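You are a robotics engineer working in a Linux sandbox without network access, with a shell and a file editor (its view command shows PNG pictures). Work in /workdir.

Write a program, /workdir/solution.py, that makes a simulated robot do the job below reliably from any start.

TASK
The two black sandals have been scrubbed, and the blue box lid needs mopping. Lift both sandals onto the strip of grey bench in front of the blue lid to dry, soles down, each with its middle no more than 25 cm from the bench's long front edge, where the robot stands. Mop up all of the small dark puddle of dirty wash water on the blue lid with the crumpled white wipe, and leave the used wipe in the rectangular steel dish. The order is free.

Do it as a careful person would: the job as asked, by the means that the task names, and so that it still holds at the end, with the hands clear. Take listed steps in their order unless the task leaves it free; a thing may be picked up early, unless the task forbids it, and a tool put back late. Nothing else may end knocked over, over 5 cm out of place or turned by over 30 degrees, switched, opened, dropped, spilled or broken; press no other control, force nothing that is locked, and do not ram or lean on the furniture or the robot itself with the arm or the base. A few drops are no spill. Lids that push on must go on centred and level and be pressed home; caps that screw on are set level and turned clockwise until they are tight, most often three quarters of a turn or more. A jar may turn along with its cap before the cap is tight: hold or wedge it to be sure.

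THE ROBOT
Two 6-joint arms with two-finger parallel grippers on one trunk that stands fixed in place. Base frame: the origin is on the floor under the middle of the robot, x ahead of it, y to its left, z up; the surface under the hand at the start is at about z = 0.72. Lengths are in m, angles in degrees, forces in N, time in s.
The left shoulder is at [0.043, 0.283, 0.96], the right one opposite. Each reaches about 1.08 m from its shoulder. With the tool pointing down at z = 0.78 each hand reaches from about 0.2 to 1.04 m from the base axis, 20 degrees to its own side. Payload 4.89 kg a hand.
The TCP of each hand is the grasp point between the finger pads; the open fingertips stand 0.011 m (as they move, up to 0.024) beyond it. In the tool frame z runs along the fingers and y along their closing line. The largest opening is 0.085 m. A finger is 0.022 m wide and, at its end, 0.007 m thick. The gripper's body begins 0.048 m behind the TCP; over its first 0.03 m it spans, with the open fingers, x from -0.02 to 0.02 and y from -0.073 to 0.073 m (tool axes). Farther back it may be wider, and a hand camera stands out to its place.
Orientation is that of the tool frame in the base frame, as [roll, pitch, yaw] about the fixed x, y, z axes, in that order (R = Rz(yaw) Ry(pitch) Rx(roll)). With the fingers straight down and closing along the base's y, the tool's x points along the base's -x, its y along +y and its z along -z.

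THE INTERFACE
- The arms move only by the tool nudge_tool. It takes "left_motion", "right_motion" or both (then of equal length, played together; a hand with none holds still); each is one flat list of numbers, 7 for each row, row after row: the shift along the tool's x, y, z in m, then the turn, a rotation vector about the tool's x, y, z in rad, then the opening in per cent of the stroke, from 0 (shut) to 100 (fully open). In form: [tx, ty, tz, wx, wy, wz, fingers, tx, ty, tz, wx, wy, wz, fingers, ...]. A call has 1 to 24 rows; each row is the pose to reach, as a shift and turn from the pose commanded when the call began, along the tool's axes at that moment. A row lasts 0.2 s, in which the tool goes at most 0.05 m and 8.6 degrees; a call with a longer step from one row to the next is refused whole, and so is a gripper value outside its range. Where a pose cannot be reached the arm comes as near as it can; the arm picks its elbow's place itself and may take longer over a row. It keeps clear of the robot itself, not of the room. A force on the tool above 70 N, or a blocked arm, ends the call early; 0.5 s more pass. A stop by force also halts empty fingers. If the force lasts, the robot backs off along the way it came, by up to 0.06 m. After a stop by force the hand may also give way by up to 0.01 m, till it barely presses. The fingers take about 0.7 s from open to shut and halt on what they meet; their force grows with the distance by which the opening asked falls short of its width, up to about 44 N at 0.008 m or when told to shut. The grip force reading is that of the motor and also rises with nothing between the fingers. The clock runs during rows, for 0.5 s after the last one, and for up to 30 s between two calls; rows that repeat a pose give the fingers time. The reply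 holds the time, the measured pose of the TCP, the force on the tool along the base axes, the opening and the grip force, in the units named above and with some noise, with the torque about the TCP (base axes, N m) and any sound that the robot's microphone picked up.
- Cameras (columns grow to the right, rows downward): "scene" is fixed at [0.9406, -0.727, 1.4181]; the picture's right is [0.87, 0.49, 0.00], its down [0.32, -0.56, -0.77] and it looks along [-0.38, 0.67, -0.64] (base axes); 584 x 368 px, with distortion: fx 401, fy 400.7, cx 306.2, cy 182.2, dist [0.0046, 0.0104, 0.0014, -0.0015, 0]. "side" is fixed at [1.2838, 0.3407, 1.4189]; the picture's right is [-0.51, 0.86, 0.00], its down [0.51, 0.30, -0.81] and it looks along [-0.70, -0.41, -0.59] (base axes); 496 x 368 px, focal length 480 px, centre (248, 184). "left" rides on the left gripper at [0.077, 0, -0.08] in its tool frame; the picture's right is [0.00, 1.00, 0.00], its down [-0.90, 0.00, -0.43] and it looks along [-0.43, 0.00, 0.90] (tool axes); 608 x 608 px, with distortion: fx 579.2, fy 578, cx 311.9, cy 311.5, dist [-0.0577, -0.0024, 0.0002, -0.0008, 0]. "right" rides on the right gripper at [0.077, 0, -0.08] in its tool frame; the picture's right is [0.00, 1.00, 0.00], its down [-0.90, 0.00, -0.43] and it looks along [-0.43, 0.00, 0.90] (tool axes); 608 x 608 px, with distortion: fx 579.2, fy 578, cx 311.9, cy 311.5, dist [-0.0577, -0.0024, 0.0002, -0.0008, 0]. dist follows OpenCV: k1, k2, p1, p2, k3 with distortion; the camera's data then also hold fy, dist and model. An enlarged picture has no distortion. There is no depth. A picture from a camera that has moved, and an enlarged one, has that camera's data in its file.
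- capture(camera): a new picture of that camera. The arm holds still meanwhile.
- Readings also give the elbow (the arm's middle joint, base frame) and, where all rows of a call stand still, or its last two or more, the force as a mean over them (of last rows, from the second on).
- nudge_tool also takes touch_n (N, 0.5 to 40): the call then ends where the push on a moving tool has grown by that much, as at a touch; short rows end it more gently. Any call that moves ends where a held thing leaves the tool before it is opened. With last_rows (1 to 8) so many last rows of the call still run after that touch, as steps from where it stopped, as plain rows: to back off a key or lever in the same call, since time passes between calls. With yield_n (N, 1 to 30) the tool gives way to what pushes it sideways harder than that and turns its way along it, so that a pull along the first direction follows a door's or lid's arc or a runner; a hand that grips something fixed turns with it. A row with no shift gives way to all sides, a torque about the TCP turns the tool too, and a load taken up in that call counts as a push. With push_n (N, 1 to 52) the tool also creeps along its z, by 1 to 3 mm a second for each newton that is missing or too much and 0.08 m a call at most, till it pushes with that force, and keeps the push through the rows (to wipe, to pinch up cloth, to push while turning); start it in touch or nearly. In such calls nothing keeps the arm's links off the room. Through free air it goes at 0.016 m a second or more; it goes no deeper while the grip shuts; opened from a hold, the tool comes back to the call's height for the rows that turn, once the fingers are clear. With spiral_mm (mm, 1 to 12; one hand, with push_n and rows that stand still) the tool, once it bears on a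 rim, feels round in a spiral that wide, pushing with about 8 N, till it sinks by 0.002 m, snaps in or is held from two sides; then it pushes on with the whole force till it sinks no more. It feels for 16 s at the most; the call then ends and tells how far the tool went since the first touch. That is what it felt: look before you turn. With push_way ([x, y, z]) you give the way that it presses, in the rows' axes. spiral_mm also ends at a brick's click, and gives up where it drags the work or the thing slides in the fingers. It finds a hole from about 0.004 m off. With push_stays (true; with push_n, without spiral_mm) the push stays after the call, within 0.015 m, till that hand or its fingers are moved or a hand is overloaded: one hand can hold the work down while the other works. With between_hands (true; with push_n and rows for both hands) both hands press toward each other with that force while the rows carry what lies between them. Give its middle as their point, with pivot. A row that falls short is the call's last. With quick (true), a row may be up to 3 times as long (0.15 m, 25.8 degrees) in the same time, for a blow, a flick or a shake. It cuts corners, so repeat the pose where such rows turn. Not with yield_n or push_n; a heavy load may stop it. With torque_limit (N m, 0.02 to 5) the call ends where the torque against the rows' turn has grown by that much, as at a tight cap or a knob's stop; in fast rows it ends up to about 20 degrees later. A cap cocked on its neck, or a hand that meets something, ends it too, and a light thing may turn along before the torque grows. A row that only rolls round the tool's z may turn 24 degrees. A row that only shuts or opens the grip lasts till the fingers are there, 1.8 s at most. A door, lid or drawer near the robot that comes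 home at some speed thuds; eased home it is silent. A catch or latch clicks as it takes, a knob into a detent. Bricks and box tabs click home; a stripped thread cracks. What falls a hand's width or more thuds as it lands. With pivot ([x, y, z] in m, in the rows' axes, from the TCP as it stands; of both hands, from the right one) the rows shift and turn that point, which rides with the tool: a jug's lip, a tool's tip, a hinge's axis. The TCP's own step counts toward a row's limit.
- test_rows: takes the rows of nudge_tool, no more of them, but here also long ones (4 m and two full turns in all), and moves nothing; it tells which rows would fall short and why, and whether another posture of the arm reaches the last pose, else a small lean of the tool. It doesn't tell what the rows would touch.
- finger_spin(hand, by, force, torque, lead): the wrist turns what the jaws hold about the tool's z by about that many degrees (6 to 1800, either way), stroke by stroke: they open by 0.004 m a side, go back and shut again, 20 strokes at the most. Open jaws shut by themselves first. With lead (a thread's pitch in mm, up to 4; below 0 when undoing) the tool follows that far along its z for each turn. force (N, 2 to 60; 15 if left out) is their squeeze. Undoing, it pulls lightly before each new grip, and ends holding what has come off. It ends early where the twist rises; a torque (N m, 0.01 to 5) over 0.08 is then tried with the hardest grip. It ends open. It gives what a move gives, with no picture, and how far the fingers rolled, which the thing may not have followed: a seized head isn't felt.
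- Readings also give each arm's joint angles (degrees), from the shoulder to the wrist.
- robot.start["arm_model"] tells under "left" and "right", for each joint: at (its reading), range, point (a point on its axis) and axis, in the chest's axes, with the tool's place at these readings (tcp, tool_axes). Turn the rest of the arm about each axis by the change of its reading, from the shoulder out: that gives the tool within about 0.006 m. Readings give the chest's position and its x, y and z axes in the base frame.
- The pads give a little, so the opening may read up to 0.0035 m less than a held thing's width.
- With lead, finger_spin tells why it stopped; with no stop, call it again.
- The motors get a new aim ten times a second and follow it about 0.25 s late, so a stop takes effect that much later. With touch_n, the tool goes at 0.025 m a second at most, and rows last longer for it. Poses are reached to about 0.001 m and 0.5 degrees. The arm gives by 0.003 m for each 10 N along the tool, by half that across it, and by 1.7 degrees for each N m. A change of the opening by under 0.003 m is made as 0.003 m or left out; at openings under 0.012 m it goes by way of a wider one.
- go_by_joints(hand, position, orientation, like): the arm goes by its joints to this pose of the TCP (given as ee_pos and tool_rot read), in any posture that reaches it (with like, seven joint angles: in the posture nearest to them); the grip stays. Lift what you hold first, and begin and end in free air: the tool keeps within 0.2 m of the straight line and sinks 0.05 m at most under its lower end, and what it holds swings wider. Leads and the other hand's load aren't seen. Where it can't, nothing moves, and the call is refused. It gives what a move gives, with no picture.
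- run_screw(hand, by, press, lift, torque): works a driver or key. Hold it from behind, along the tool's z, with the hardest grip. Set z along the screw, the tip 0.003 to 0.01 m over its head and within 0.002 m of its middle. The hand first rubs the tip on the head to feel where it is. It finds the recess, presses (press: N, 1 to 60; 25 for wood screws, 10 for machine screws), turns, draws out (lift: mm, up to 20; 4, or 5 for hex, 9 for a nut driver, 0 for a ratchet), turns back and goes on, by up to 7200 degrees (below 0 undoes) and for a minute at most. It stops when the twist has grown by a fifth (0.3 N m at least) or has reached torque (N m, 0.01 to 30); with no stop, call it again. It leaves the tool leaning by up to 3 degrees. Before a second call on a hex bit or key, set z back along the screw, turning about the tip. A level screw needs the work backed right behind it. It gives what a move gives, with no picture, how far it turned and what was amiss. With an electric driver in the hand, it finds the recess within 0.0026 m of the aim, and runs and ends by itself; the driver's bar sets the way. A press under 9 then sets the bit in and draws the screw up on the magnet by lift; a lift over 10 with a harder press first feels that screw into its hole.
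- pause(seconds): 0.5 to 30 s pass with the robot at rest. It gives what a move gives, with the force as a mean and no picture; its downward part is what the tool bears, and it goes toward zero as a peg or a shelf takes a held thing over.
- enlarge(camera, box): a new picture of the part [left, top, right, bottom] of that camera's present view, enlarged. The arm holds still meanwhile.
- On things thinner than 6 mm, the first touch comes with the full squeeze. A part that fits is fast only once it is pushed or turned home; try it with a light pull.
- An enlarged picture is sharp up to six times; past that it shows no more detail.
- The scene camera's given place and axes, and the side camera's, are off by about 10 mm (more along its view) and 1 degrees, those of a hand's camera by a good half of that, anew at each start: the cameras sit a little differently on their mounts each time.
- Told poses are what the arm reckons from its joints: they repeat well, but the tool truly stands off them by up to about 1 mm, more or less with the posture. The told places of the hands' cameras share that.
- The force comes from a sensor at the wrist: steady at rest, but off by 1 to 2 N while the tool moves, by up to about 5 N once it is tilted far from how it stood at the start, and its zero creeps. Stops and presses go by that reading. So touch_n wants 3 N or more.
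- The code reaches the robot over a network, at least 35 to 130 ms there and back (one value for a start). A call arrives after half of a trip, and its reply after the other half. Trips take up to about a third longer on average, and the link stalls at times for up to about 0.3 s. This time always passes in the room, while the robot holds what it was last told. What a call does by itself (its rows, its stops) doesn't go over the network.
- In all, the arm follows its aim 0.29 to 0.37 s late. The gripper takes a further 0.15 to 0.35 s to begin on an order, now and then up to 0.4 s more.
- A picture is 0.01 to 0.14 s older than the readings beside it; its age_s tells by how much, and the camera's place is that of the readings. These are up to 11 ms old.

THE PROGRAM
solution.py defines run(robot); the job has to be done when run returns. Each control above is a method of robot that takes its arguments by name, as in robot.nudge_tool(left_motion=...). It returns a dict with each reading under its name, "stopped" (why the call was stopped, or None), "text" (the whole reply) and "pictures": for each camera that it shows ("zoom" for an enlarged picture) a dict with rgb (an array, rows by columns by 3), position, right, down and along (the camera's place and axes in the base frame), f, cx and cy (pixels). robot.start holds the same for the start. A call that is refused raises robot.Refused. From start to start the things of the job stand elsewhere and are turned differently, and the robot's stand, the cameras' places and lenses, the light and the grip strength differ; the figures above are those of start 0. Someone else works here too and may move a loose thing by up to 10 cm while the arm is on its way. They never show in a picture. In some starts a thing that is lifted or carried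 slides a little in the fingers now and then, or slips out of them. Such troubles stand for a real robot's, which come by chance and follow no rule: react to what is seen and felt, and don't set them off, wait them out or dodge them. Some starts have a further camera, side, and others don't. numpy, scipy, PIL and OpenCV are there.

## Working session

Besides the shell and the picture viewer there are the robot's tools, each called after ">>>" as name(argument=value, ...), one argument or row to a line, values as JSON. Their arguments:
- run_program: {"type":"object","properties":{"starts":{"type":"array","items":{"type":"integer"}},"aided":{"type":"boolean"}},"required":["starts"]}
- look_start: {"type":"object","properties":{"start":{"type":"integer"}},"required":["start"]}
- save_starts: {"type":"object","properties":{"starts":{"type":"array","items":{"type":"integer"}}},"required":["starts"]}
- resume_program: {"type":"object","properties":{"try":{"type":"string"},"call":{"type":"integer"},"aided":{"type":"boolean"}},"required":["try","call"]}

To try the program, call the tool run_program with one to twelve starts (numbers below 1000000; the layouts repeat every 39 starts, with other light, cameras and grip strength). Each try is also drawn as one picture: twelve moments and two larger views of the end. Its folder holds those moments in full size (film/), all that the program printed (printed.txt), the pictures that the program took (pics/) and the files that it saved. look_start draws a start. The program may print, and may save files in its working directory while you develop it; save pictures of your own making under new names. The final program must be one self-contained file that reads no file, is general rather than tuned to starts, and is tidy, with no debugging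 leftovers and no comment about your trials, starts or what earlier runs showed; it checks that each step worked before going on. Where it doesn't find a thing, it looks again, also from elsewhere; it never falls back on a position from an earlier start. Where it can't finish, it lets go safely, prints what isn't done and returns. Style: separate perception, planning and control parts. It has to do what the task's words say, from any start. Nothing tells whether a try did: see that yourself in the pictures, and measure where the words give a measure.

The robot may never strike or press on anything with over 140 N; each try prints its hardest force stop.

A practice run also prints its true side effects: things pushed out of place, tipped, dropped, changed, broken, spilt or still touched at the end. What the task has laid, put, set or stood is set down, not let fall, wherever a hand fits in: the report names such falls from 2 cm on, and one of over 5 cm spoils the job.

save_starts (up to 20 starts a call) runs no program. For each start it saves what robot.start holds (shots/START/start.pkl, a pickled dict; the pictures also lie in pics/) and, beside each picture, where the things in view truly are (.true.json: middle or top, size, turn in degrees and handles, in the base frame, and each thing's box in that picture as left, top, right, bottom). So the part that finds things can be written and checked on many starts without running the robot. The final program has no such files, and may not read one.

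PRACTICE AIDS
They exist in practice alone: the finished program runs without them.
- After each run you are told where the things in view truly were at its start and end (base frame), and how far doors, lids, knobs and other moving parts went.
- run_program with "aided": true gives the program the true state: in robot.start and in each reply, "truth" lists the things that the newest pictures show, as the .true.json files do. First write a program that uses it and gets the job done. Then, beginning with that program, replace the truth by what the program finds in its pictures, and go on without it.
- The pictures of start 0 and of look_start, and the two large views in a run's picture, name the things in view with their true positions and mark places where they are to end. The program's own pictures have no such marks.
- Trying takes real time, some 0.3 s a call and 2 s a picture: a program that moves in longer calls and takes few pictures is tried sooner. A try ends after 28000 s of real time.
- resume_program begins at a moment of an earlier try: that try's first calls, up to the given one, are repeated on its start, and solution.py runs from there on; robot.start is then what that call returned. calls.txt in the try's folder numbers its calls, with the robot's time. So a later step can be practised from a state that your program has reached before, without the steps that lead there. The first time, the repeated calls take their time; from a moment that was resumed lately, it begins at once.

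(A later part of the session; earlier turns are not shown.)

View /workdir/view/a.png

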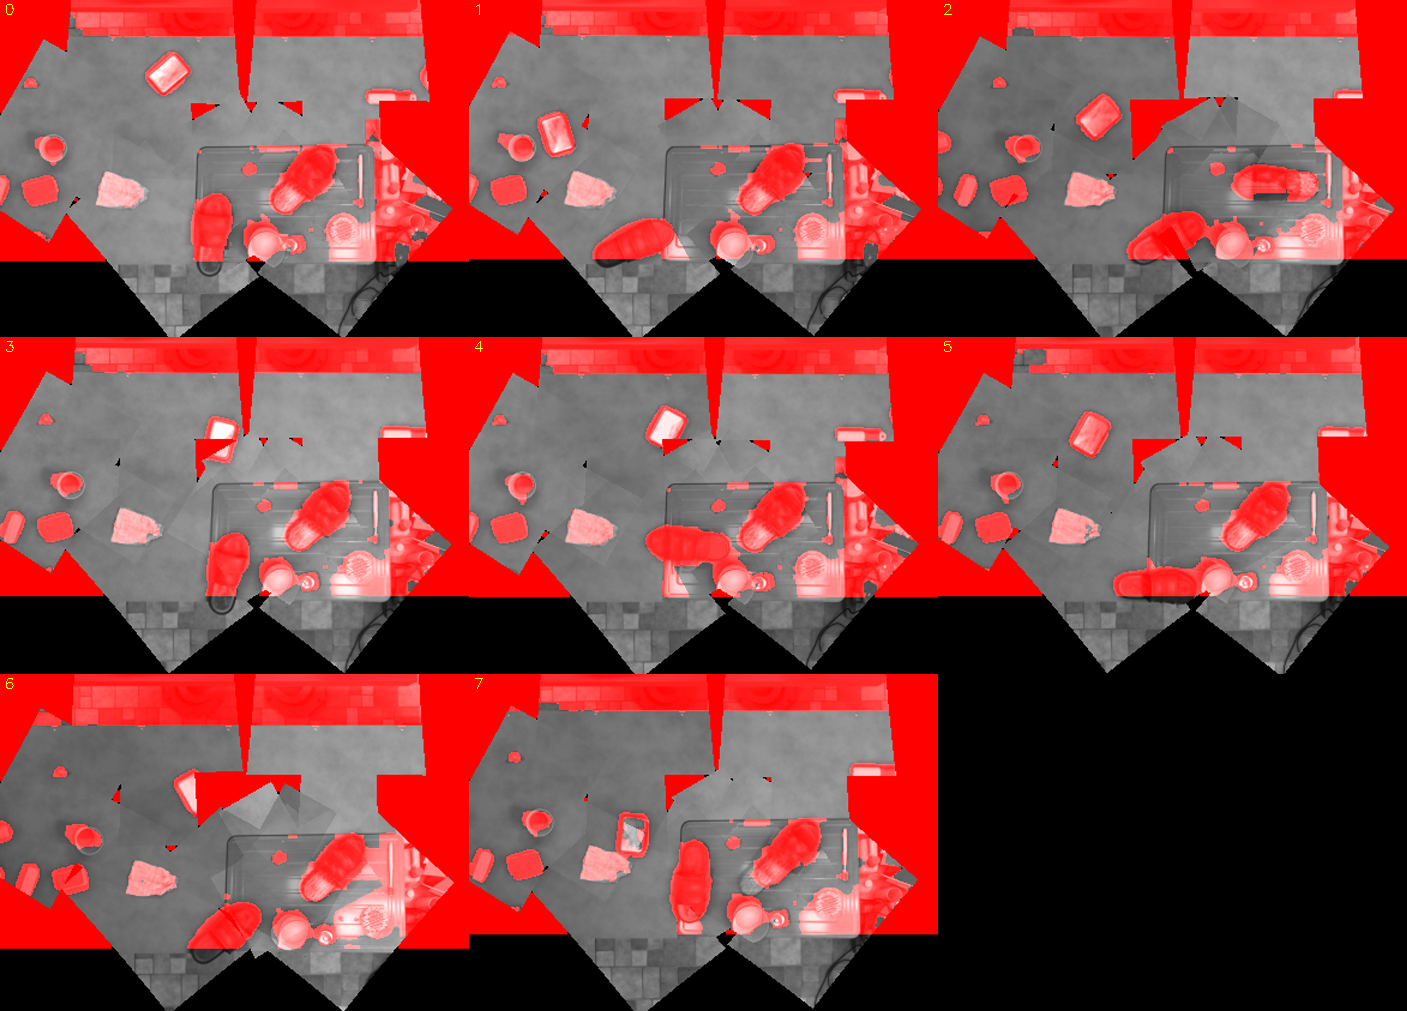

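```bash
cd /workdir && ls -la . src dev runs | head -120 && cat src/0_head.py src/1a_view.py
```

```text
.:
total 44
drwxr-xr-x  9 agent agent 4096 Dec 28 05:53 .
drwxr-xr-x 22 root  root  4096 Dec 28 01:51 ..
drwxr-xr-x  2 agent agent 4096 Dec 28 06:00 dev
drwxr-xr-x  2 agent agent 4096 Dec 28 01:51 pics
drwxr-xr-x 36 agent agent 4096 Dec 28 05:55 runs
drwxr-xr-x 28 agent agent 4096 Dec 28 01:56 shots
-rw-r--r--  1 agent agent 4495 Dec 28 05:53 solution.py
drwxr-xr-x  2 agent agent 4096 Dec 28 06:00 src
drwxr-xr-x  3 agent agent 4096 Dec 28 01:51 start0
drwxr-xr-x  2 agent agent 4096 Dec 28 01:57 view

dev:
total 120
drwxr-xr-x 2 agent agent 4096 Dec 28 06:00 .
drwxr-xr-x 9 agent agent 4096 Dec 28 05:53 ..
-rw-r--r-- 1 agent agent 2235 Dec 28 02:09 base.py
-rw-r--r-- 1 agent agent 2260 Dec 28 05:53 c1.py
-rw-r--r-- 1 agent agent  832 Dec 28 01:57 e1.py
-rw-r--r-- 1 agent agent 1309 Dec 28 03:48 e10.py
-rw-r--r-- 1 agent agent  911 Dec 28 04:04 e11.py
-rw-r--r-- 1 agent agent  897 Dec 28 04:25 e12.py
-rw-r--r-- 1 agent agent 2030 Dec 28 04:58 e13.py
-rw-r--r-- 1 agent agent 2207 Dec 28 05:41 e14.py
-rw-r--r-- 1 agent agent  969 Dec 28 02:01 e2.py
-rw-r--r-- 1 agent agent 2090 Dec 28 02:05 e3.py
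-rw-r--r-- 1 agent agent 1679 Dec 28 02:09 e4.py
-rw-r--r-- 1 agent agent 2572 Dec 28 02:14 e5.py
-rw-r--r-- 1 agent agent 2467 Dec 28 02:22 e6.py
-rw-r--r-- 1 agent agent 2399 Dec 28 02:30 e7.py
-rw-r--r-- 1 agent agent 1027 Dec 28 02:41 e8.py
-rw-r--r-- 1 agent agent 1021 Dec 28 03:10 e9.py
-rw-r--r-- 1 agent agent 3960 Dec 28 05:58 fit2.py
-rw-r--r-- 1 agent agent 3314 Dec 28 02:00 fitshape.py
-rw-r--r-- 1 agent agent  410 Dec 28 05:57 lib.py
-rw-r--r-- 1 agent agent  873 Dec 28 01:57 mont.py
-rw-r--r-- 1 agent agent 1594 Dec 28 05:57 mounts.pkl
-rw-r--r-- 1 agent agent 1887 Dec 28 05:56 per0.py
-rw-r--r-- 1 agent agent 1749 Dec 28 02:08 reach.py
-rw-r--r-- 1 agent agent  363 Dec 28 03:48 showmop.py
-rw-r--r-- 1 agent agent  344 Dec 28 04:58 showmop2.py
-rw-r--r-- 1 agent agent  999 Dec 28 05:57 t1.py
-rw-r--r-- 1 agent agent 1330 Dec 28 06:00 t2.py
-rw-r--r-- 1 agent agent  564 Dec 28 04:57 wetq.py

runs:
total 144
drwxr-xr-x 36 agent agent 4096 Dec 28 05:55 .
drwxr-xr-x  9 agent agent 4096 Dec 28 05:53 ..
drwxr-xr-x  4 agent agent 4096 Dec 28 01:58 003_start0
drwxr-xr-x  4 agent agent 4096 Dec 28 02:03 004_start0
drwxr-xr-x  4 agent agent 4096 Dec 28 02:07 005_start0
drwxr-xr-x  4 agent agent 4096 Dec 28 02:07 005_start12
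drwxr-xr-x  4 agent agent 4096 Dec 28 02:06 005_start13
drwxr-xr-x  4 agent agent 4096 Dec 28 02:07 005_start9
drwxr-xr-x  4 agent agent 4096 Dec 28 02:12 006_start2
drwxr-xr-x  4 agent agent 4096 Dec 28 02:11 006_start3
drwxr-xr-x  4 agent agent 4096 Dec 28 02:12 006_start8
drwxr-xr-x  4 agent agent 4096 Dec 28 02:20 007_start0
drwxr-xr-x  4 agent agent 4096 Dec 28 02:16 007_start3
drwxr-xr-x  4 agent agent 4096 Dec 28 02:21 007_start8
drwxr-xr-x  4 agent agent 4096 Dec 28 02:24 008_start0
drwxr-xr-x  4 agent agent 4096 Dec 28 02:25 008_start9
drwxr-xr-x  4 agent agent 4096 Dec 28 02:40 009_start0
drwxr-xr-x  4 agent agent 4096 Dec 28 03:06 010_start0
drwxr-xr-x  4 agent agent 4096 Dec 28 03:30 011_start0
drwxr-xr-x  4 agent agent 4096 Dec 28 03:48 012_start0
drwxr-xr-x  4 agent agent 4096 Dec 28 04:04 013_start0
drwxr-xr-x  4 agent agent 4096 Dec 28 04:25 014_start0
drwxr-xr-x  4 agent agent 4096 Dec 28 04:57 015_start0
drwxr-xr-x  4 agent agent 4096 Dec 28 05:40 016_start0
drwxr-xr-x  4 agent agent 4096 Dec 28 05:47 017_start14
drwxr-xr-x  4 agent agent 4096 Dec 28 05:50 017_start24
drwxr-xr-x  4 agent agent 4096 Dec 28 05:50 017_start6
drwxr-xr-x  4 agent agent 4096 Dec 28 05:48 017_start9
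drwxr-xr-x  4 agent agent 4096 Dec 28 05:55 018_start0
drwxr-xr-x  4 agent agent 4096 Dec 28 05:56 018_start12
drwxr-xr-x  4 agent agent 4096 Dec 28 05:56 018_start17
drwxr-xr-x  4 agent agent 4096 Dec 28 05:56 018_start19
drwxr-xr-x  4 agent agent 4096 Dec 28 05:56 018_start21
drwxr-xr-x  4 agent agent 4096 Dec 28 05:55 018_start25
drwxr-xr-x  4 agent agent 4096 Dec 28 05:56 018_start3
drwxr-xr-x  4 agent agent 4096 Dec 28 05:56 018_start8

src:
total 40
drwxr-xr-x 2 agent agent  4096 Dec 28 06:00 .
drwxr-xr-x 9 agent agent  4096 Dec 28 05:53 ..
-rw-r--r-- 1 agent agent  1268 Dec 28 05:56 0_head.py
-rw-r--r-- 1 agent agent  8455 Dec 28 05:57 1a_view.py
-rw-r--r-- 1 agent agent 12851 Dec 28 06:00 1b_things.py
"""Set two sandals on the bench strip, mop the puddle on the lid, leave the wipe in the dish.

Lengths are in m, angles in degrees, forces in N. A flat pose is (x, y, yaw) on the bench.
"""

import itertools
from dataclasses import dataclass

import cv2
import numpy as np
from scipy import ndimage, signal
from scipy.interpolate import PchipInterpolator
from scipy.optimize import least_squares
from scipy.spatial.transform import Rotation

TOP = 0.72                      # height of the bench and of the lid
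UP = np.array([0.0, 0.0, 1.0])
SIDES = {"left": 1, "right": -1}


def heading(yaw):
    """Level unit vector at this yaw."""
    return np.array([np.cos(np.radians(yaw)), np.sin(np.radians(yaw)), 0.0])


def bearing(vector):
    return np.degrees(np.arctan2(vector[1], vector[0]))


def nearest_turn(yaw, reference, period=360.0):
    """The angle that equals yaw up to whole periods and lies nearest to the reference."""
    return reference + (yaw - reference + period / 2) % period - period / 2


def placed(points, pose):
    """Base-frame places of a thing's own points (z over the bench) when it lies at a flat pose."""
    axes = np.array([heading(pose[2]), heading(pose[2] + 90), UP])
    return np.asarray(points) @ axes + [pose[0], pose[1], TOP]


# ------------------------------------------------------------------------------------------------
# Perception
# ------------------------------------------------------------------------------------------------

@dataclass
class Grid:
    """A raster on the bench: rows run along x, columns along y."""
    low: np.ndarray
    shape: tuple
    cell: float

    @classmethod
    def around(cls, centre, half_size, cell):
        half = np.round(np.broadcast_to(half_size, 2) / cell).astype(int)
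        return cls(np.asarray(centre[:2]) - half * cell, tuple(2 * half + 1), cell)

    def points(self, height=0.0):
        xy = self.place(np.stack(np.indices(self.shape), -1))
        return np.dstack([xy, np.full(self.shape, TOP + height)])

    def place(self, index):
        return self.low + np.asarray(index) * self.cell

    def index(self, points):
        return (np.asarray(points)[..., :2] - self.low) / self.cell

    def sample(self, raster, points):
        index = np.moveaxis(self.index(points), -1, 0)
        return ndimage.map_coordinates(raster, index, order=1, mode="nearest")

    def fill(self, outline):
        mask = np.zeros(self.shape, np.uint8)
        cv2.fillPoly(mask, [np.round(self.index(outline)[:, ::-1]).astype(np.int32)], 1)
        return mask > 0

    def disc(self, radius):
        size = 2 * max(1, round(radius / self.cell)) + 1
        return cv2.getStructuringElement(cv2.MORPH_ELLIPSE, (size, size))


WORKSPACE = Grid.around((0.68, -0.02), (0.56, 0.78), 0.004)


class View:
    """A picture of a hand's camera. mount: that camera's shift and turn from its told place."""

    def __init__(self, picture, mount):
        self.rgb = picture["rgb"].astype(np.float32)
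        self.picture = picture
        self.mount = mount
        self.told_axes = np.c_[picture["right"], picture["down"], picture["along"]]

    def frame(self, mount=None):
        mount = self.mount if mount is None else mount
        return (self.picture["position"] + self.told_axes @ mount[:3],
                self.told_axes @ Rotation.from_rotvec(mount[3:]).as_matrix())

    def project(self, points, mount=None):
        origin, axes = self.frame(mount)
        local = (points - origin) @ axes
        depth = np.maximum(local[..., 2], 1e-3)
        x, y = np.clip(local[..., 0] / depth, -1, 1), np.clip(local[..., 1] / depth, -1, 1)
        lens = self.picture
        k1, k2, p1, p2, k3 = lens.get("dist", np.zeros(5))
        r2 = x * x + y * y
        radial = 1 + r2 * (k1 + r2 * (k2 + r2 * k3))
        u = x * radial + 2 * p1 * x * y + p2 * (r2 + 2 * x * x)
        v = y * radial + 2 * p2 * x * y + p1 * (r2 + 2 * y * y)
        return np.stack([lens["f"] * u + lens["cx"], lens.get("fy", lens["f"]) * v + lens["cy"]], -1)

    def shows(self, pixels):
        """Which pixels lie in the picture and clear of the open fingers in its lower corners."""
        u, v = pixels[..., 0] / self.rgb.shape[1], pixels[..., 1] / self.rgb.shape[0]
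        inside = (abs(u - 0.5) < 0.495) & (abs(v - 0.5) < 0.495)
        return inside & ~((v > 0.63) & (abs(u - 0.513) > 0.21))

    def colours(self, pixels, blur=0.7):
        pixels = pixels.astype(np.float32)
        smooth = cv2.GaussianBlur(self.rgb, (0, 0), blur)
        return cv2.remap(smooth, pixels[..., 0], pixels[..., 1], cv2.INTER_LINEAR,
                         borderMode=cv2.BORDER_REPLICATE) + 1.0

    def flatten(self, grid, height=0.0):
        """The picture laid out on the grid at this height, and the cells that it shows."""
        pixels = self.project(grid.points(height))
        pixels_a_cell = grid.cell * self.picture["f"] / (self.frame()[0][2] - TOP)
        return self.colours(pixels, max(0.7, 0.35 * pixels_a_cell)), self.shows(pixels)


def blobs(mask):
    """The connected parts of a mask, largest first."""
    labels, _ = ndimage.label(mask)
    sizes = np.bincount(labels.ravel())[1:]
    return (labels == label + 1 for label in np.argsort(-sizes))


def morph(mask, operation, kernel):
    return cv2.morphologyEx(mask.astype(np.uint8), operation, kernel) > 0


def is_blue(image):
    red, green, blue = np.moveaxis(image, -1, 0)
    return (blue > 1.7 * red) & (blue > 1.3 * green) & (blue - red > 45)


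def find_lid(views):
    """The corners of the blue lid, or None."""
    blue = np.zeros(WORKSPACE.shape, bool)
    for view in views:
        image, shown = view.flatten(WORKSPACE)
        blue |= is_blue(image) & shown
    lid = next(blobs(morph(blue, cv2.MORPH_OPEN, WORKSPACE.disc(0.008))), None)
    if lid is None or lid.sum() * WORKSPACE.cell ** 2 < 0.04:
        return None
    return WORKSPACE.place(cv2.boxPoints(cv2.minAreaRect(np.argwhere(lid).astype(np.float32))))


def puddle_likeness(image, shown):
    """0 to 1: dirty water takes more of the lid's blue than of its green, and is not black."""
    lid = is_blue(image) & shown
    if lid.sum() < 50:
        return np.zeros(shown.shape)
    red, green, blue = np.moveaxis(image / np.median(image[lid], axis=0), -1, 0)
    tinted = np.clip((0.93 - blue / green) / 0.12, 0, 1)
    dimmed = np.clip((0.85 - blue) / 0.15, 0, 1)
    teal = np.clip((green / red - 0.58) / 0.1, 0, 1)
    return tinted * dimmed * teal * shown


def find_puddle(views, lid):
    """The puddle's middle, or None."""
    grid = Grid.around(lid.mean(axis=0), np.ptp(lid, axis=0) / 2, 0.002)
    total, count = np.zeros(grid.shape), np.zeros(grid.shape)
    for view in views:
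        image, shown = view.flatten(grid)
        total += puddle_likeness(image, shown)
        count += shown
    likeness = cv2.GaussianBlur(total / np.maximum(count, 1) * grid.fill(lid), (0, 0), 0.008 / grid.cell)
    if likeness.max() < 0.4:
        return None
    peak = np.unravel_index(likeness.argmax(), grid.shape)
    blob = next(part for part in blobs(likeness > 0.5 * likeness.max()) if part[peak])
    return grid.place(np.argwhere(blob).mean(axis=0))


def puddle_outline(view, near):
    """Base-frame points round the puddle's edge as this view places it, or None."""
    grid = Grid.around(near, 0.065, 0.0005)
    image, shown = view.flatten(grid)
    core = morph(puddle_likeness(image, shown) > 0.5, cv2.MORPH_OPEN, grid.disc(0.003))
    core = next(blobs(core), None)
    if core is None or core.sum() * grid.cell ** 2 < 3e-4:
        return None
    blueness = cv2.GaussianBlur(image[..., 2] - image[..., 1], (0, 0), 1.0)
    ring = morph(core, cv2.MORPH_DILATE, grid.disc(0.006))
    level = (np.median(blueness[core]) + np.median(blueness[ring & ~core])) / 2
    puddle = next(blobs(ring & (blueness < level)))
    edge = max(cv2.findContours(puddle.astype(np.uint8), cv2.RETR_EXTERNAL, cv2.CHAIN_APPROX_NONE)[0],
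               key=len)[::4, 0, ::-1]
    if not shown[tuple(edge.T)].all():
        return None
    return np.c_[grid.place(edge), np.full(len(edge), TOP)]


def fit_mount(views, near):
    """The camera's mount that makes its views of the puddle agree, or None where they don't."""
    seen = [(view, edge) for view in views if (edge := puddle_outline(view, near)) is not None]
    if len(seen) < 4:
        return None
    rays = [(edge - view.frame()[0]) @ view.frame()[1] for view, edge in seen]

    def shape_terms(offsets):
        angles = np.arctan2(offsets[:, 1], offsets[:, 0])[:, None] * np.arange(1, 10)
        return np.c_[np.ones(len(angles)), np.cos(angles), np.sin(angles)]

    def edge_points(mount):
        points = []
        for (view, _), ray in zip(seen, rays):
            origin, axes = view.frame(mount)
            ray = ray @ axes.T
            points.append((origin + ray * (TOP + PUDDLE_DEPTH - origin[2]) / ray[:, 2:])[:, :2])
        return points

    def scatter(mount):
        middles = np.array([points.mean(axis=0) for points in edge_points(mount)])
        return np.r_[(middles - middles.mean(axis=0)).ravel() / 0.001, mount / MOUNT_SPREAD]

    rough = least_squares(scatter, np.zeros(6), x_scale=0.01).x
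    middle = np.vstack(edge_points(rough)).mean(axis=0)

    def misfit(values):
        offsets = np.vstack(edge_points(values[:6])) - middle
        radial = np.hypot(*offsets.T) - shape_terms(offsets) @ values[6:]
        return np.r_[radial / 0.0004, values[:6] / MOUNT_SPREAD]

    start = np.r_[rough, 0.02, np.zeros(18)]
    fit = least_squares(misfit, start, x_scale=0.01, loss="cauchy")
    return fit.x[:6] if np.median(abs(fit.fun)) < 2 else None

PUDDLE_DEPTH = 0.0005
MOUNT_SPREAD = np.repeat([0.006, 0.008], 3)
```

```bash
cd /workdir && cat src/1b_things.py && cat dev/lib.py dev/t2.py
```

```text
def find_front_edge(views, lid):
    """The bench's front edge as a flat pose: abreast of the lid's middle, its yaw across the bench."""
    middle = lid.mean(axis=0)
    grid = Grid.around((0.3, middle[1]), (0.2, 0.3), 0.002)
    total, count = np.zeros(grid.shape), np.zeros(grid.shape)
    for view in views:
        image, shown = view.flatten(grid)
        step = ndimage.correlate1d(np.log(image[..., 1] + 10), [-1, -1, -1, 0, 1, 1, 1], axis=0) / 3
        shown = ndimage.binary_erosion(shown, iterations=4)
        total += np.clip(step, -0.2, 0.5) * shown
        count += shown
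    steps = total / np.maximum(count, 1)
    along = np.c_[np.zeros(100), np.linspace(-0.28, 0.28, 100), np.zeros(100)]
    lines = list(itertools.product(np.arange(0.12, lid[:, 0].min() - 0.15, 0.002), [middle[1]],
                                   np.arange(-10, 10.1, 0.5)))
    scores = grid.sample(steps, np.array([placed(along, line) for line in lines])).mean(axis=1)
    return np.array(lines[scores.argmax()]) if scores.max() > 0.1 else None


def surface_contrast(view, grid, lid):
    """Log colour of each cell against the bare lid or bench round it, and the cells shown."""
    image, shown = view.flatten(grid)
    colour = np.log(image + 10)
    on_lid = grid.fill(lid)
    border = morph(on_lid, cv2.MORPH_GRADIENT, grid.disc(0.014))
    blue = is_blue(image)
    over_bench = grid.points()[..., 0] < lid[:, 0].max()
    grey = ~blue & (np.ptp(colour, axis=-1) < 0.45) & (image[..., 1] > 60) & over_bench
    contrasts = []
    for bare in (on_lid & blue & shown, ~on_lid & grey & shown):
        if bare.sum() < 100:
            contrasts.append(np.ones_like(colour))
            continue
        plain = np.median(colour[bare], axis=0)
        contrast = colour - plain
        for limit in (0.25, 0.15):
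            weight = (bare & (abs(contrast).max(axis=-1) < limit)).astype(np.float32)
            blur = 0.05 / grid.cell
            drift = cv2.GaussianBlur((colour - plain) * weight[..., None], (0, 0), blur)
            contrast = colour - plain - drift / (cv2.GaussianBlur(weight, (0, 0), blur)[..., None] + 0.02)
        contrasts.append(contrast)
    like_lid = abs(contrasts[0]).max(axis=-1) < abs(contrasts[1]).max(axis=-1)
    return np.where(np.where(border, like_lid, on_lid)[..., None], *contrasts), shown


def find_clutter(views, lid):
    """Cells of the workspace that no view shows as bare lid or bench."""
    bare = np.zeros(WORKSPACE.shape, bool)
    for view in views:
        contrast, shown = surface_contrast(view, WORKSPACE, lid)
        odd = (abs(contrast.mean(axis=-1)) > 0.2) | (np.ptp(contrast, axis=-1) > 0.25)
        odd = ndimage.binary_fill_holes(morph(odd & shown, cv2.MORPH_CLOSE, WORKSPACE.disc(0.008)))
        bare |= shown & ~odd
    behind = WORKSPACE.points()[..., 0] > lid[:, 0].max() - 0.015
    return morph(~bare & ~behind, cv2.MORPH_OPEN, np.ones((3, 3), np.uint8))


class SandalShape:
    """A slide sandal: x toward the toe, origin under its middle; left and right differ by a skew."""
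    SOLE = np.array([  # x, half width, skew
        [-0.135, 0.0046, -0.001], [-0.132, 0.015, -0.001], [-0.122, 0.029, -0.001],
        [-0.105, 0.0384, -0.001], [-0.08, 0.0412, -0.001], [-0.04, 0.0416, -0.002],
        [0.0, 0.046, -0.003], [0.045, 0.052, -0.0025], [0.08, 0.0494, -0.0004],
        [0.105, 0.041, 0.0013], [0.122, 0.0296, 0.004], [0.132, 0.0137, 0.004], [0.135, 0.003, 0.004]])
    SOLE_TOP = 0.022
    STRAP = np.array([  # x, half width, skew, height
        [-0.0385, 0.0465, -0.0017, 0.0794], [-0.005, 0.0485, -0.0028, 0.0745],
        [0.04, 0.0538, -0.0023, 0.0625], [0.078, 0.0535, -0.0004, 0.051]])

    def __init__(self):
        x = np.interp(np.linspace(0, 12, 37), np.arange(13), self.SOLE[:, 0])
        half, skew = PchipInterpolator(self.SOLE[:, 0], self.SOLE[:, 1:])(x).T
        parts = [np.vstack([np.c_[x, side * half, np.full(37, z), skew][rows]
                            for side in (1, -1) for z in (0.001, self.SOLE_TOP)])
                 for rows in (slice(0, 16), slice(15, 37))]
        angle = np.linspace(0, np.pi, 25)
        across, rise = np.sign(np.cos(angle)) * abs(np.cos(angle)) ** 0.8, abs(np.sin(angle)) ** 0.8
        arches = [np.c_[np.full(25, at), width * across,
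                        self.SOLE_TOP + (height - self.SOLE_TOP) * rise, np.full(25, shift)]
                  for at, width, shift, height in self.STRAP]
        parts += [np.vstack(pair) for pair in zip(arches, arches[1:])]
        self.vertices = np.vstack(parts)
        self.parts = np.split(np.arange(len(self.vertices)), np.cumsum([len(p) for p in parts])[:-1])
        self.outline = np.r_[np.c_[x, half, 0 * x], np.c_[x, -half, 0 * x][::-1]]

    @staticmethod
    def posed(vertices, state):
        """state: x, y, yaw and handedness from -1 to 1."""
        return placed(vertices[:, :3] + state[3] * vertices[:, 3:] * [0, 1, 0], state)

    def silhouette(self, view, state):
        """Model points on the outline that this view shows, with their pixels and outward normals."""
        pixels = view.project(self.posed(self.vertices, state)).astype(np.float32)
        hulls = []
        for part in self.parts:
            first = part[cv2.convexHull(pixels[part], returnPoints=False)[:, 0]]
            sides = pixels[np.roll(first, -1)] - pixels[first]
            lengths = np.hypot(*sides.T) + 1e-6
            hulls.append((first, lengths, sides[:, ::-1] * [1, -1] / lengths[:, None]))
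        samples = []
        for first, lengths, normals in hulls:
            ends = np.r_[0, np.cumsum(lengths)]
            steps = np.arange(0, ends[-1], 6.0)
            side = np.searchsorted(ends, steps, "right") - 1
            share = ((steps - ends[side]) / lengths[side])[:, None]
            a, b = first[side], np.roll(first, -1)[side]
            points = self.vertices[a] * (1 - share) + self.vertices[b] * share
            places = pixels[a] * (1 - share) + pixels[b] * share
            keep = view.shows(places)
            for other, _, outward in hulls:
                if other is not first:
                    keep &= ((places[:, None] - pixels[other]) * outward).sum(-1).max(axis=1) > 0.3
            samples.append(np.c_[points, places, normals[side]][keep])
        samples = np.vstack(samples)
        return samples[:, :4], samples[:, 4:6], samples[:, 6:]


SANDAL = SandalShape()


def dark_edges(view, pixels, normals, reach):
    """Along each normal: the offset in pixels of the best step from dark to light, and its strength."""
    offsets = np.arange(-reach - 4, reach + 4.1, 0.5)
    light = view.colours(pixels[:, None] + normals[:, None] * offsets[:, None])[..., 1:].mean(axis=-1)
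    kernel = np.r_[-np.ones(6), 0, np.ones(6)] / 6
    level = ndimage.correlate1d(light, abs(kernel) / 2, axis=1)
    strength = (ndimage.correlate1d(light, kernel, axis=1) / (level + 25))[:, 8:-8]
    slope = ndimage.gaussian_filter1d(light, 1.5, axis=1, order=1)[:, 8:-8]
    slope[abs(np.arange(slope.shape[1]) - strength.argmax(axis=1)[:, None]) > 4] = -np.inf
    return offsets[8:-8][slope.argmax(axis=1)], strength.max(axis=1)


def fit_sandal(views, guess):
    """The sandal's state fitted to its outlines, and the share of outline that the pictures bear out."""
    state = np.r_[guess[:3], 0.0]
    for reach in (0.02, 0.012, 0.006, 0.004, 0.003):
        matches, agreeing = [], []
        for view in views:
            points, pixels, normals = SANDAL.silhouette(view, state)
            if len(points) < 25:
                continue
            scale = view.picture["f"] / np.linalg.norm(view.frame()[0] - [*state[:2], TOP + 0.03])
            offsets, strength = dark_edges(view, pixels, normals, max(3, round(reach * scale)))
            clear = strength > 0.25
            edges = pixels + normals * offsets[:, None]
            matches.append((view, points[clear], edges[clear], normals[clear] / scale))
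            agreeing.append(clear & (abs(offsets) < 0.0018 * scale))
        if not matches:
            return state, 0.0

        def misfit(trial, start=state, tolerance=reach / 5):
            gaps = [((view.project(SANDAL.posed(points, trial)) - edges) * normals).sum(axis=1)
                    for view, points, edges, normals in matches]
            return np.r_[np.concatenate(gaps) / tolerance,
                         (trial - start)[:3] / [0.05, 0.05, 30], trial[3] / 0.7]

        state = least_squares(misfit, state, x_scale=[0.001, 0.001, 0.5, 0.5], loss="cauchy").x
    state[3] = np.clip(state[3], -1, 1)
    return state, np.concatenate(agreeing).mean()


def mosaic(views, grid, height, measure):
    """The mean over the views of a measure of the flattened picture, and the cells that any shows."""
    total, count = 0.0, np.zeros(grid.shape)
    for view in views:
        image, shown = view.flatten(grid, height)
        if shown.sum() > 200:
            total = total + measure(image, shown) * shown
            count += shown
    return (total / np.maximum(count, 1)).astype(np.result_type(total, np.float32)), count > 0


def darkness(image, shown):
    green = image[..., 1]
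    return np.clip((0.75 - green / np.percentile(green[shown], 70)) / 0.25, 0, 1) * ~is_blue(image)


def find_sandals(views, area):
    """States of the sandals that lie sole down with their middles in this area of the workspace."""
    dark, _ = mosaic(views, WORKSPACE, 0.03, darkness)
    patch = Grid.around((0, 0), 0.17, WORKSPACE.cell)
    yaws = np.arange(0, 360, 10)
    scores = []
    for yaw in yaws:
        body = patch.fill(placed(SANDAL.outline, (0, 0, yaw)))
        ring = morph(body, cv2.MORPH_DILATE, patch.disc(0.025)) & ~body
        scores.append(cv2.filter2D(dark, -1, body / body.sum() - ring / ring.sum()) * area)
    best, best_yaw = np.max(scores, axis=0), yaws[np.argmax(scores, axis=0)]
    found = []
    for _ in range(5):
        peak = np.unravel_index(best.argmax(), best.shape)
        if best[peak] < 0.25:
            break
        guess = np.r_[WORKSPACE.place(peak), best_yaw[peak]]
        facing = heading(guess[2])[:2]
        state, quality = max((fit_sandal(views, guess + [*(shift * facing), turn])
                              for turn in (0, 180) for shift in (-0.015, 0.015)), key=lambda fit: fit[1])
        if quality > 0.55 and all(np.hypot(*(state - other)[:2]) > 0.08 for other in found):
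            found.append(state)
            guess = state
        best[WORKSPACE.fill(placed(SANDAL.outline * 1.4, guess))] = 0
    return found


DISH_HALF = np.array([0.065, 0.045])
DISH_HEIGHT = 0.018


def rectangle(half):
    return np.array([[1, 1, 0], [-1, 1, 0], [-1, -1, 0], [1, -1, 0]]) * [*half, 0]


def edge_field(image, shown):
    """Edges as complex numbers: twice the direction across the edge, and a capped strength."""
    light = np.log(image[..., 1] + 10)
    slope = (cv2.Sobel(light, -1, 0, 1) + 1j * cv2.Sobel(light, -1, 1, 0)) / 8
    colourless = np.ptp(np.log(image + 10), axis=-1) < 0.5
    field = slope ** 2 / (abs(slope) ** 2 + 0.04 ** 2)
    return field * ndimage.binary_erosion(shown) * colourless


def rim_scores(field, grid, poses):
    """How well the weakest sides of the dish's rim follow the edges, for each flat pose."""
    along = np.linspace(-0.75, 0.75, 12)
    turn = np.exp(1j * np.radians(poses[:, 2:]))
    sides = []
    for normal in (1, 1j, -1, -1j):
        line = normal * (1 + 1j * along)
        rim = (line.real * DISH_HALF[0] + 1j * line.imag * DISH_HALF[1]) * turn
        values = grid.sample(field, np.stack([poses[:, :1] + rim.real, poses[:, 1:2] + rim.imag], -1))
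        sides.append((values * np.conj(normal * turn) ** 2).real.mean(axis=1))
    return np.sort(sides, axis=0).T @ [0.4, 0.3, 0.15, 0.15]


def find_dish(views, area):
    """The dish's flat pose, with its middle in this area of the workspace, or None."""
    field, _ = mosaic(views, WORKSPACE, DISH_HEIGHT, edge_field)
    field = ndimage.gaussian_filter(field * np.ones(WORKSPACE.shape), 0.7)
    edgy = ndimage.uniform_filter(abs(field), round(0.15 / WORKSPACE.cell)) > 0.08
    cells = np.argwhere((area & edgy)[::2, ::2]) * 2
    if not len(cells):
        return None
    poses = np.array([[x, y, yaw] for x, y in WORKSPACE.place(cells) for yaw in range(0, 180, 9)])
    scores = np.concatenate([rim_scores(field, WORKSPACE, part) for part in np.array_split(poses, 20)])
    rough = poses[scores.argmax()]
    grid = Grid.around(rough, 0.1, 0.002)
    field, _ = mosaic(views, grid, DISH_HEIGHT, edge_field)
    field = ndimage.gaussian_filter(field, 1.0)
    shifts = np.arange(-0.01, 0.0101, 0.001)
    poses = rough + np.array(list(itertools.product(shifts, shifts, np.arange(-9, 9.1, 1.5))))
    scores = rim_scores(field, grid, poses)
    print('dish',scores.max())
    return poses[scores.argmax()] if scores.max() > 0.35 else None
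import glob as _g
for _f in sorted(_g.glob('src/[01]*.py')):exec(compile(open(_f).read(),_f,'exec'))
import pickle,sys,glob,time
sys.path.insert(0,'dev');from mont import mont
np.set_printoptions(precision=4,suppress=True,linewidth=170)
def load(d):
    V=pickle.load(open(d+'/views.pkl','rb'));M={h:np.zeros(6) for h in SIDES}
    return [(tag,h,View(p,M[h]),{t['name']:t for t in tr}) for tag,h,p,tr in V],M
exec(open('dev/lib.py').read())
MM=pickle.load(open('dev/mounts.pkl','rb'));ims=[]
for d in sorted(glob.glob('runs/018_start*')):
    V,M=load(d)
    for h in M:M[h][:]=MM[d][h]
    S=[v for tag,h,v,t in V if tag=='survey']+[V[2][2],V[10][2]];T=V[0][3];t0=time.time()
    for v in V:
        for k in v[3]:T.setdefault(k,v[3][k])
    o=np.array(T['bench front']['top'][:2])-[.378,.12]
    lid=find_lid(S);fe=find_front_edge(S,lid);print(d,fe-[*o,0],round(time.time()-t0,1))
    X=WORKSPACE.points()[...,0];area=(X>fe[0])&(X<lid[:,0].max()+.02)
    cl=find_clutter(S,lid);print(round(time.time()-t0,1))
    F=find_sandals(S,area);print(round(time.time()-t0,1))
    for s in F:
        t=min((T['black right sandal'],T['black left sandal']),key=lambda t:np.hypot(*(s[:2]-t['centre'][:2])))
        print('  ',t['name'],(s[:2]-t['centre'][:2])*1000,round(nearest_turn(s[2]-t['yaw'],0),1),s[3].round(2),fit_sandal(S,s)[1].round(2),fit_sandal(S,s+[0,0,180,0])[1].round(2))
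    D=find_dish(S,area);t=T['steel dish for used swabs'];print('   dish',None if D is None else ((D[:2]-t['centre'][:2])*1000,nearest_turn(D[2]-t['yaw'],0,180)),round(time.time()-t0,1))
    im=mosaic(S,WORKSPACE,0,lambda i,s:i[...,1])[0].clip(0,255).astype('uint8');im=cv2.cvtColor(im,cv2.COLOR_GRAY2BGR);im[cl,2]=255;ims.append(im)
mont(ims,'view/a.png',3,1.2)
```

```bash
cd /workdir && cat dev/base.py dev/c1.py dev/reach.py
```

```text
import numpy as np, cv2, pickle
from scipy.spatial.transform import Rotation as Rot
np.set_printoptions(precision=4,suppress=True)
def frame(z,x_hint):
    z=np.array(z,float);z/=np.linalg.norm(z);x=np.array(x_hint,float);x-=z*(x@z);x/=np.linalg.norm(x)
    return np.c_[x,np.cross(z,x),z]
def down(yaw=0,tilt=0):
    # yaw: direction (deg) the camera looks to; tilt: fingers lean to that direction
    a=np.radians(yaw);t=np.radians(tilt);d=np.array([np.cos(a),np.sin(a),0])
    z=d*np.sin(t)+np.array([0,0,-np.cos(t)]);x=-d*np.cos(t)+np.array([0,0,-np.sin(t)])
    return np.c_[x,np.cross(z,x),z]
class Arm:
    def __init__(s,robot,hand,st):
        s.r=robot;s.h=hand;s.st=st;s.g=100.
    def pose(s):
        l=s.st['last'];return np.array(l[s.h+'_ee_pos']),Rot.from_euler('xyz',l[s.h+'_tool_rot'],degrees=True).as_matrix()
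    def call(s,rows,**k):
        r=s.r.nudge_tool(**{s.h+'_motion':[float(v) for row in rows for v in row]},**k);s.st['last']=r;return r
    def move(s,p,R=None,step=0.04,ang=7.5,**k):
        for _ in range(6):
            p0,R0=s.pose()
            if R is None:R=R0
            d=R0.T@(np.array(p)-p0);w=Rot.from_matrix(R0.T@R).as_rotvec()
            n=max(1,int(np.ceil(max(np.linalg.norm(d)/step,np.degrees(np.linalg.norm(w))/ang))))
            r=s.call([[*(d*i/n),*(w*i/n),s.g] for i in range(1,min(n,24)+1)],**k)
            if n<=24 or r['stopped']:break
        return r
    def grip(s,g,n=2):
        s.g=g;return s.call([[0]*6+[g]]*n)
    def show(s,tag=''):
        l=s.st['last'];h=s.h
        print(tag,'t',l['clock'],l[h+'_ee_pos'],l[h+'_tool_rot'],'F',l[h+'_wrist_force'],'T',l[h+'_ft_torque'],'w',l[h+'_gripper_width'],l[h+'_finger_force'],'stop',str(l['stopped'])[:0]+str(l['stopped'])[28:62])
def truth(r,name):
    t=r['truth']
    return [x for x in t if x['name']==name][0]
IDS={0.6527:0,0.5563:1,0.5536:2,0.636:3,0.6966:4,0.5334:5,0.6396:6,0.5167:7,0.5896:8,0.54:9,0.5941:10,0.5922:11,0.5244:12,0.5326:13,0.5943:14,0.5844:15,0.5622:16,0.5854:17,0.4996:18,0.5597:19,0.6094:20,0.6385:21,0.6824:22,0.6825:23,0.6141:24,0.7112:25}
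def which(robot):return IDS[robot.start['left_ee_pos'][0]]
import builtins
_log=open('log.txt','w')
def print(*a):builtins.print(*a,file=_log,flush=True)
def ray(pic,uv):
    K=np.array([[pic['f'],0,pic['cx']],[0,pic.get('fy',pic['f']),pic['cy']],[0,0,1.]])
    n=cv2.undistortPoints(np.array(uv,float).reshape(-1,1,2),K,np.array(pic.get('dist',[0]*5),float)).reshape(-1,2)
    return n[:,:1]*np.array(pic['right'])+n[:,1:]*np.array(pic['down'])+np.array(pic['along'])
def run(robot):
    st={'last':robot.start};k=which(robot)
    arms={h:Arm(robot,h,st) for h in('left','right')};yaws={'left':0,'right':0};tilts={'left':0,'right':0};V=[]
    def go(h,p,yaw,tilt):
        A=arms[h];p0,R0=A.pose();y0,t0=yaws[h],tilts[h]
        n=int(np.ceil(max(np.linalg.norm(p-p0)/.045,(abs(yaw-y0)+abs(tilt-t0))/8,1)));path=[(p0+(p-p0)*i/n,down(y0+(yaw-y0)*i/n,t0+(tilt-t0)*i/n)) for i in range(1,n+1)]
        for i in range(0,n,18):
            p0,R0=A.pose()
            try:A.call([[*(R0.T@(q-p0)),*Rot.from_matrix(R0.T@R).as_rotvec(),100] for q,R in path[i:i+18]])
            except robot.Refused as e:print('refused',e);A.move(*path[min(i+17,n-1)])
        yaws[h]=yaw;tilts[h]=tilt;e=np.linalg.norm(A.pose()[0]-p)
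        if e>.004:print('short',h,p,yaw,tilt,e,st['last']['stopped'],st['last']['text'][:300])
    def look(h,xy,dist,yaw,tilt,tag):
        R=down(yaw,tilt);ax=R@[-.43,0,.903];p=np.array([*xy,.72])-dist*ax-R@[.077,0,-.08]
        go(h,p,yaw,tilt);r=robot.capture(camera=h);V.append((tag,h,r['pictures'][h],r['truth']))
    b=truth(robot.start,'bench front')['top'];P=np.array([.684+b[0]-.378,.03+b[1]-.12])
    if k==0:
        r=robot.test_rows(right_motion=[-.1,0,0,0,0,0,100,-.6,0,0,0,0,0,100,0,0,0,0,0,3.1,100,0,.5,0,0,0,0,100]);print(r)
        r=robot.test_rows(right_motion=[-.1,0,0,0,0,0,100]);print(r)
    go('right',np.array([.45,-.45,1.1]),0,0)
    for h,s in(('left',1),('right',-1)):
        o=.1 if s>0 else 0
        look(h,(.38,.28*s+o*.5),.55,0,-15,'survey')
        if s<0:look(h,(.62,-.55),.55,60,-20,'survey')
        look(h,(.85,.2*s+o),.55,-130*s,-20,'survey')
        for (dx,dy),d,yaw,tilt in[((0,0),.45,-150*s,-25),((0.0,0),.24,-150*s,-10),((0,0),.26,-90*s,10),((0.04,0.04),.26,-30*s,-20),((-0.03,-.03),.28,30*s,5)]:
            look(h,P+[dx,dy],d,yaw,tilt,'cal')
        go(h,np.array([.45,.45*s,1.1]),0,0)
    pickle.dump(V,open('views.pkl','wb'));print(st['last']['clock'])
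import numpy as np,pickle,json,glob,sys
from scipy.spatial.transform import Rotation as Rot
s=pickle.load(open('shots/0/start.pkl','rb'))
def elbow(hand,p,R):
    # distance shoulder->wrist1 in the arm plane
    sg=1 if hand=='left' else -1
    W=p-0.242*R[:,2];b=np.array([0.06,0.42*sg,0.96]);d=W-b;r=np.hypot(*d[:2])
    a=np.arctan2(d[1],d[0])+sg*np.arcsin(0.127/r);f=np.array([np.cos(a),np.sin(a),0]);n=np.array([-f[1],f[0],0])
    ax=np.cross(R[:,2],n);ax/=np.linalg.norm(ax)
    J=d-0.1*ax;D=np.hypot(J@f,J[2]);c=(D*D-.425**2-.392**2)/(2*.425*.392)
    return np.degrees(np.arccos(np.clip(c,-1,1)))
def things(i):
    T={}
    for f in glob.glob(f'shots/{i}/pics/*.true.json'):
        for t in json.load(open(f))['things']: T[t['name']]=t
    return T
if __name__=='__main__':
  print(elbow('left',np.array(s['left_ee_pos']),np.diag([-1.,1,-1])),elbow('right',np.array(s['right_ee_pos']),np.diag([-1.,1,-1])))
  for i in range(26):
    t=things(i)['black left sandal'];Y=Rot.from_euler('z',t['yaw'],degrees=True).as_matrix();c=np.array([*t['centre'][:2],.72])
    tip=c+Y@[-0.035,0,0.044];out=[]
    for mode in('pitch','any'):
        best=None
        for h in('left','right'):
            for pitch in range(-60,61,2):
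                for roll in ([0] if mode=='pitch' else range(-30,31,2)):
                    R=Y@Rot.from_euler('x',roll,degrees=True).as_matrix()@Rot.from_euler('y',-pitch,degrees=True).as_matrix()@np.diag([1.,-1,-1])
                    cost=np.hypot(pitch,2*roll)
                    if best and cost>=best[0]:continue
                    if elbow(h,tip-0.011*R[:,2],R)>15 and elbow(h,tip-0.011*R[:,2]+[0,0,.05],R)>10:best=(round(cost),h,pitch,roll)
        out.append(best)
    print(i,t['centre'][:2],t['yaw'],out)
```

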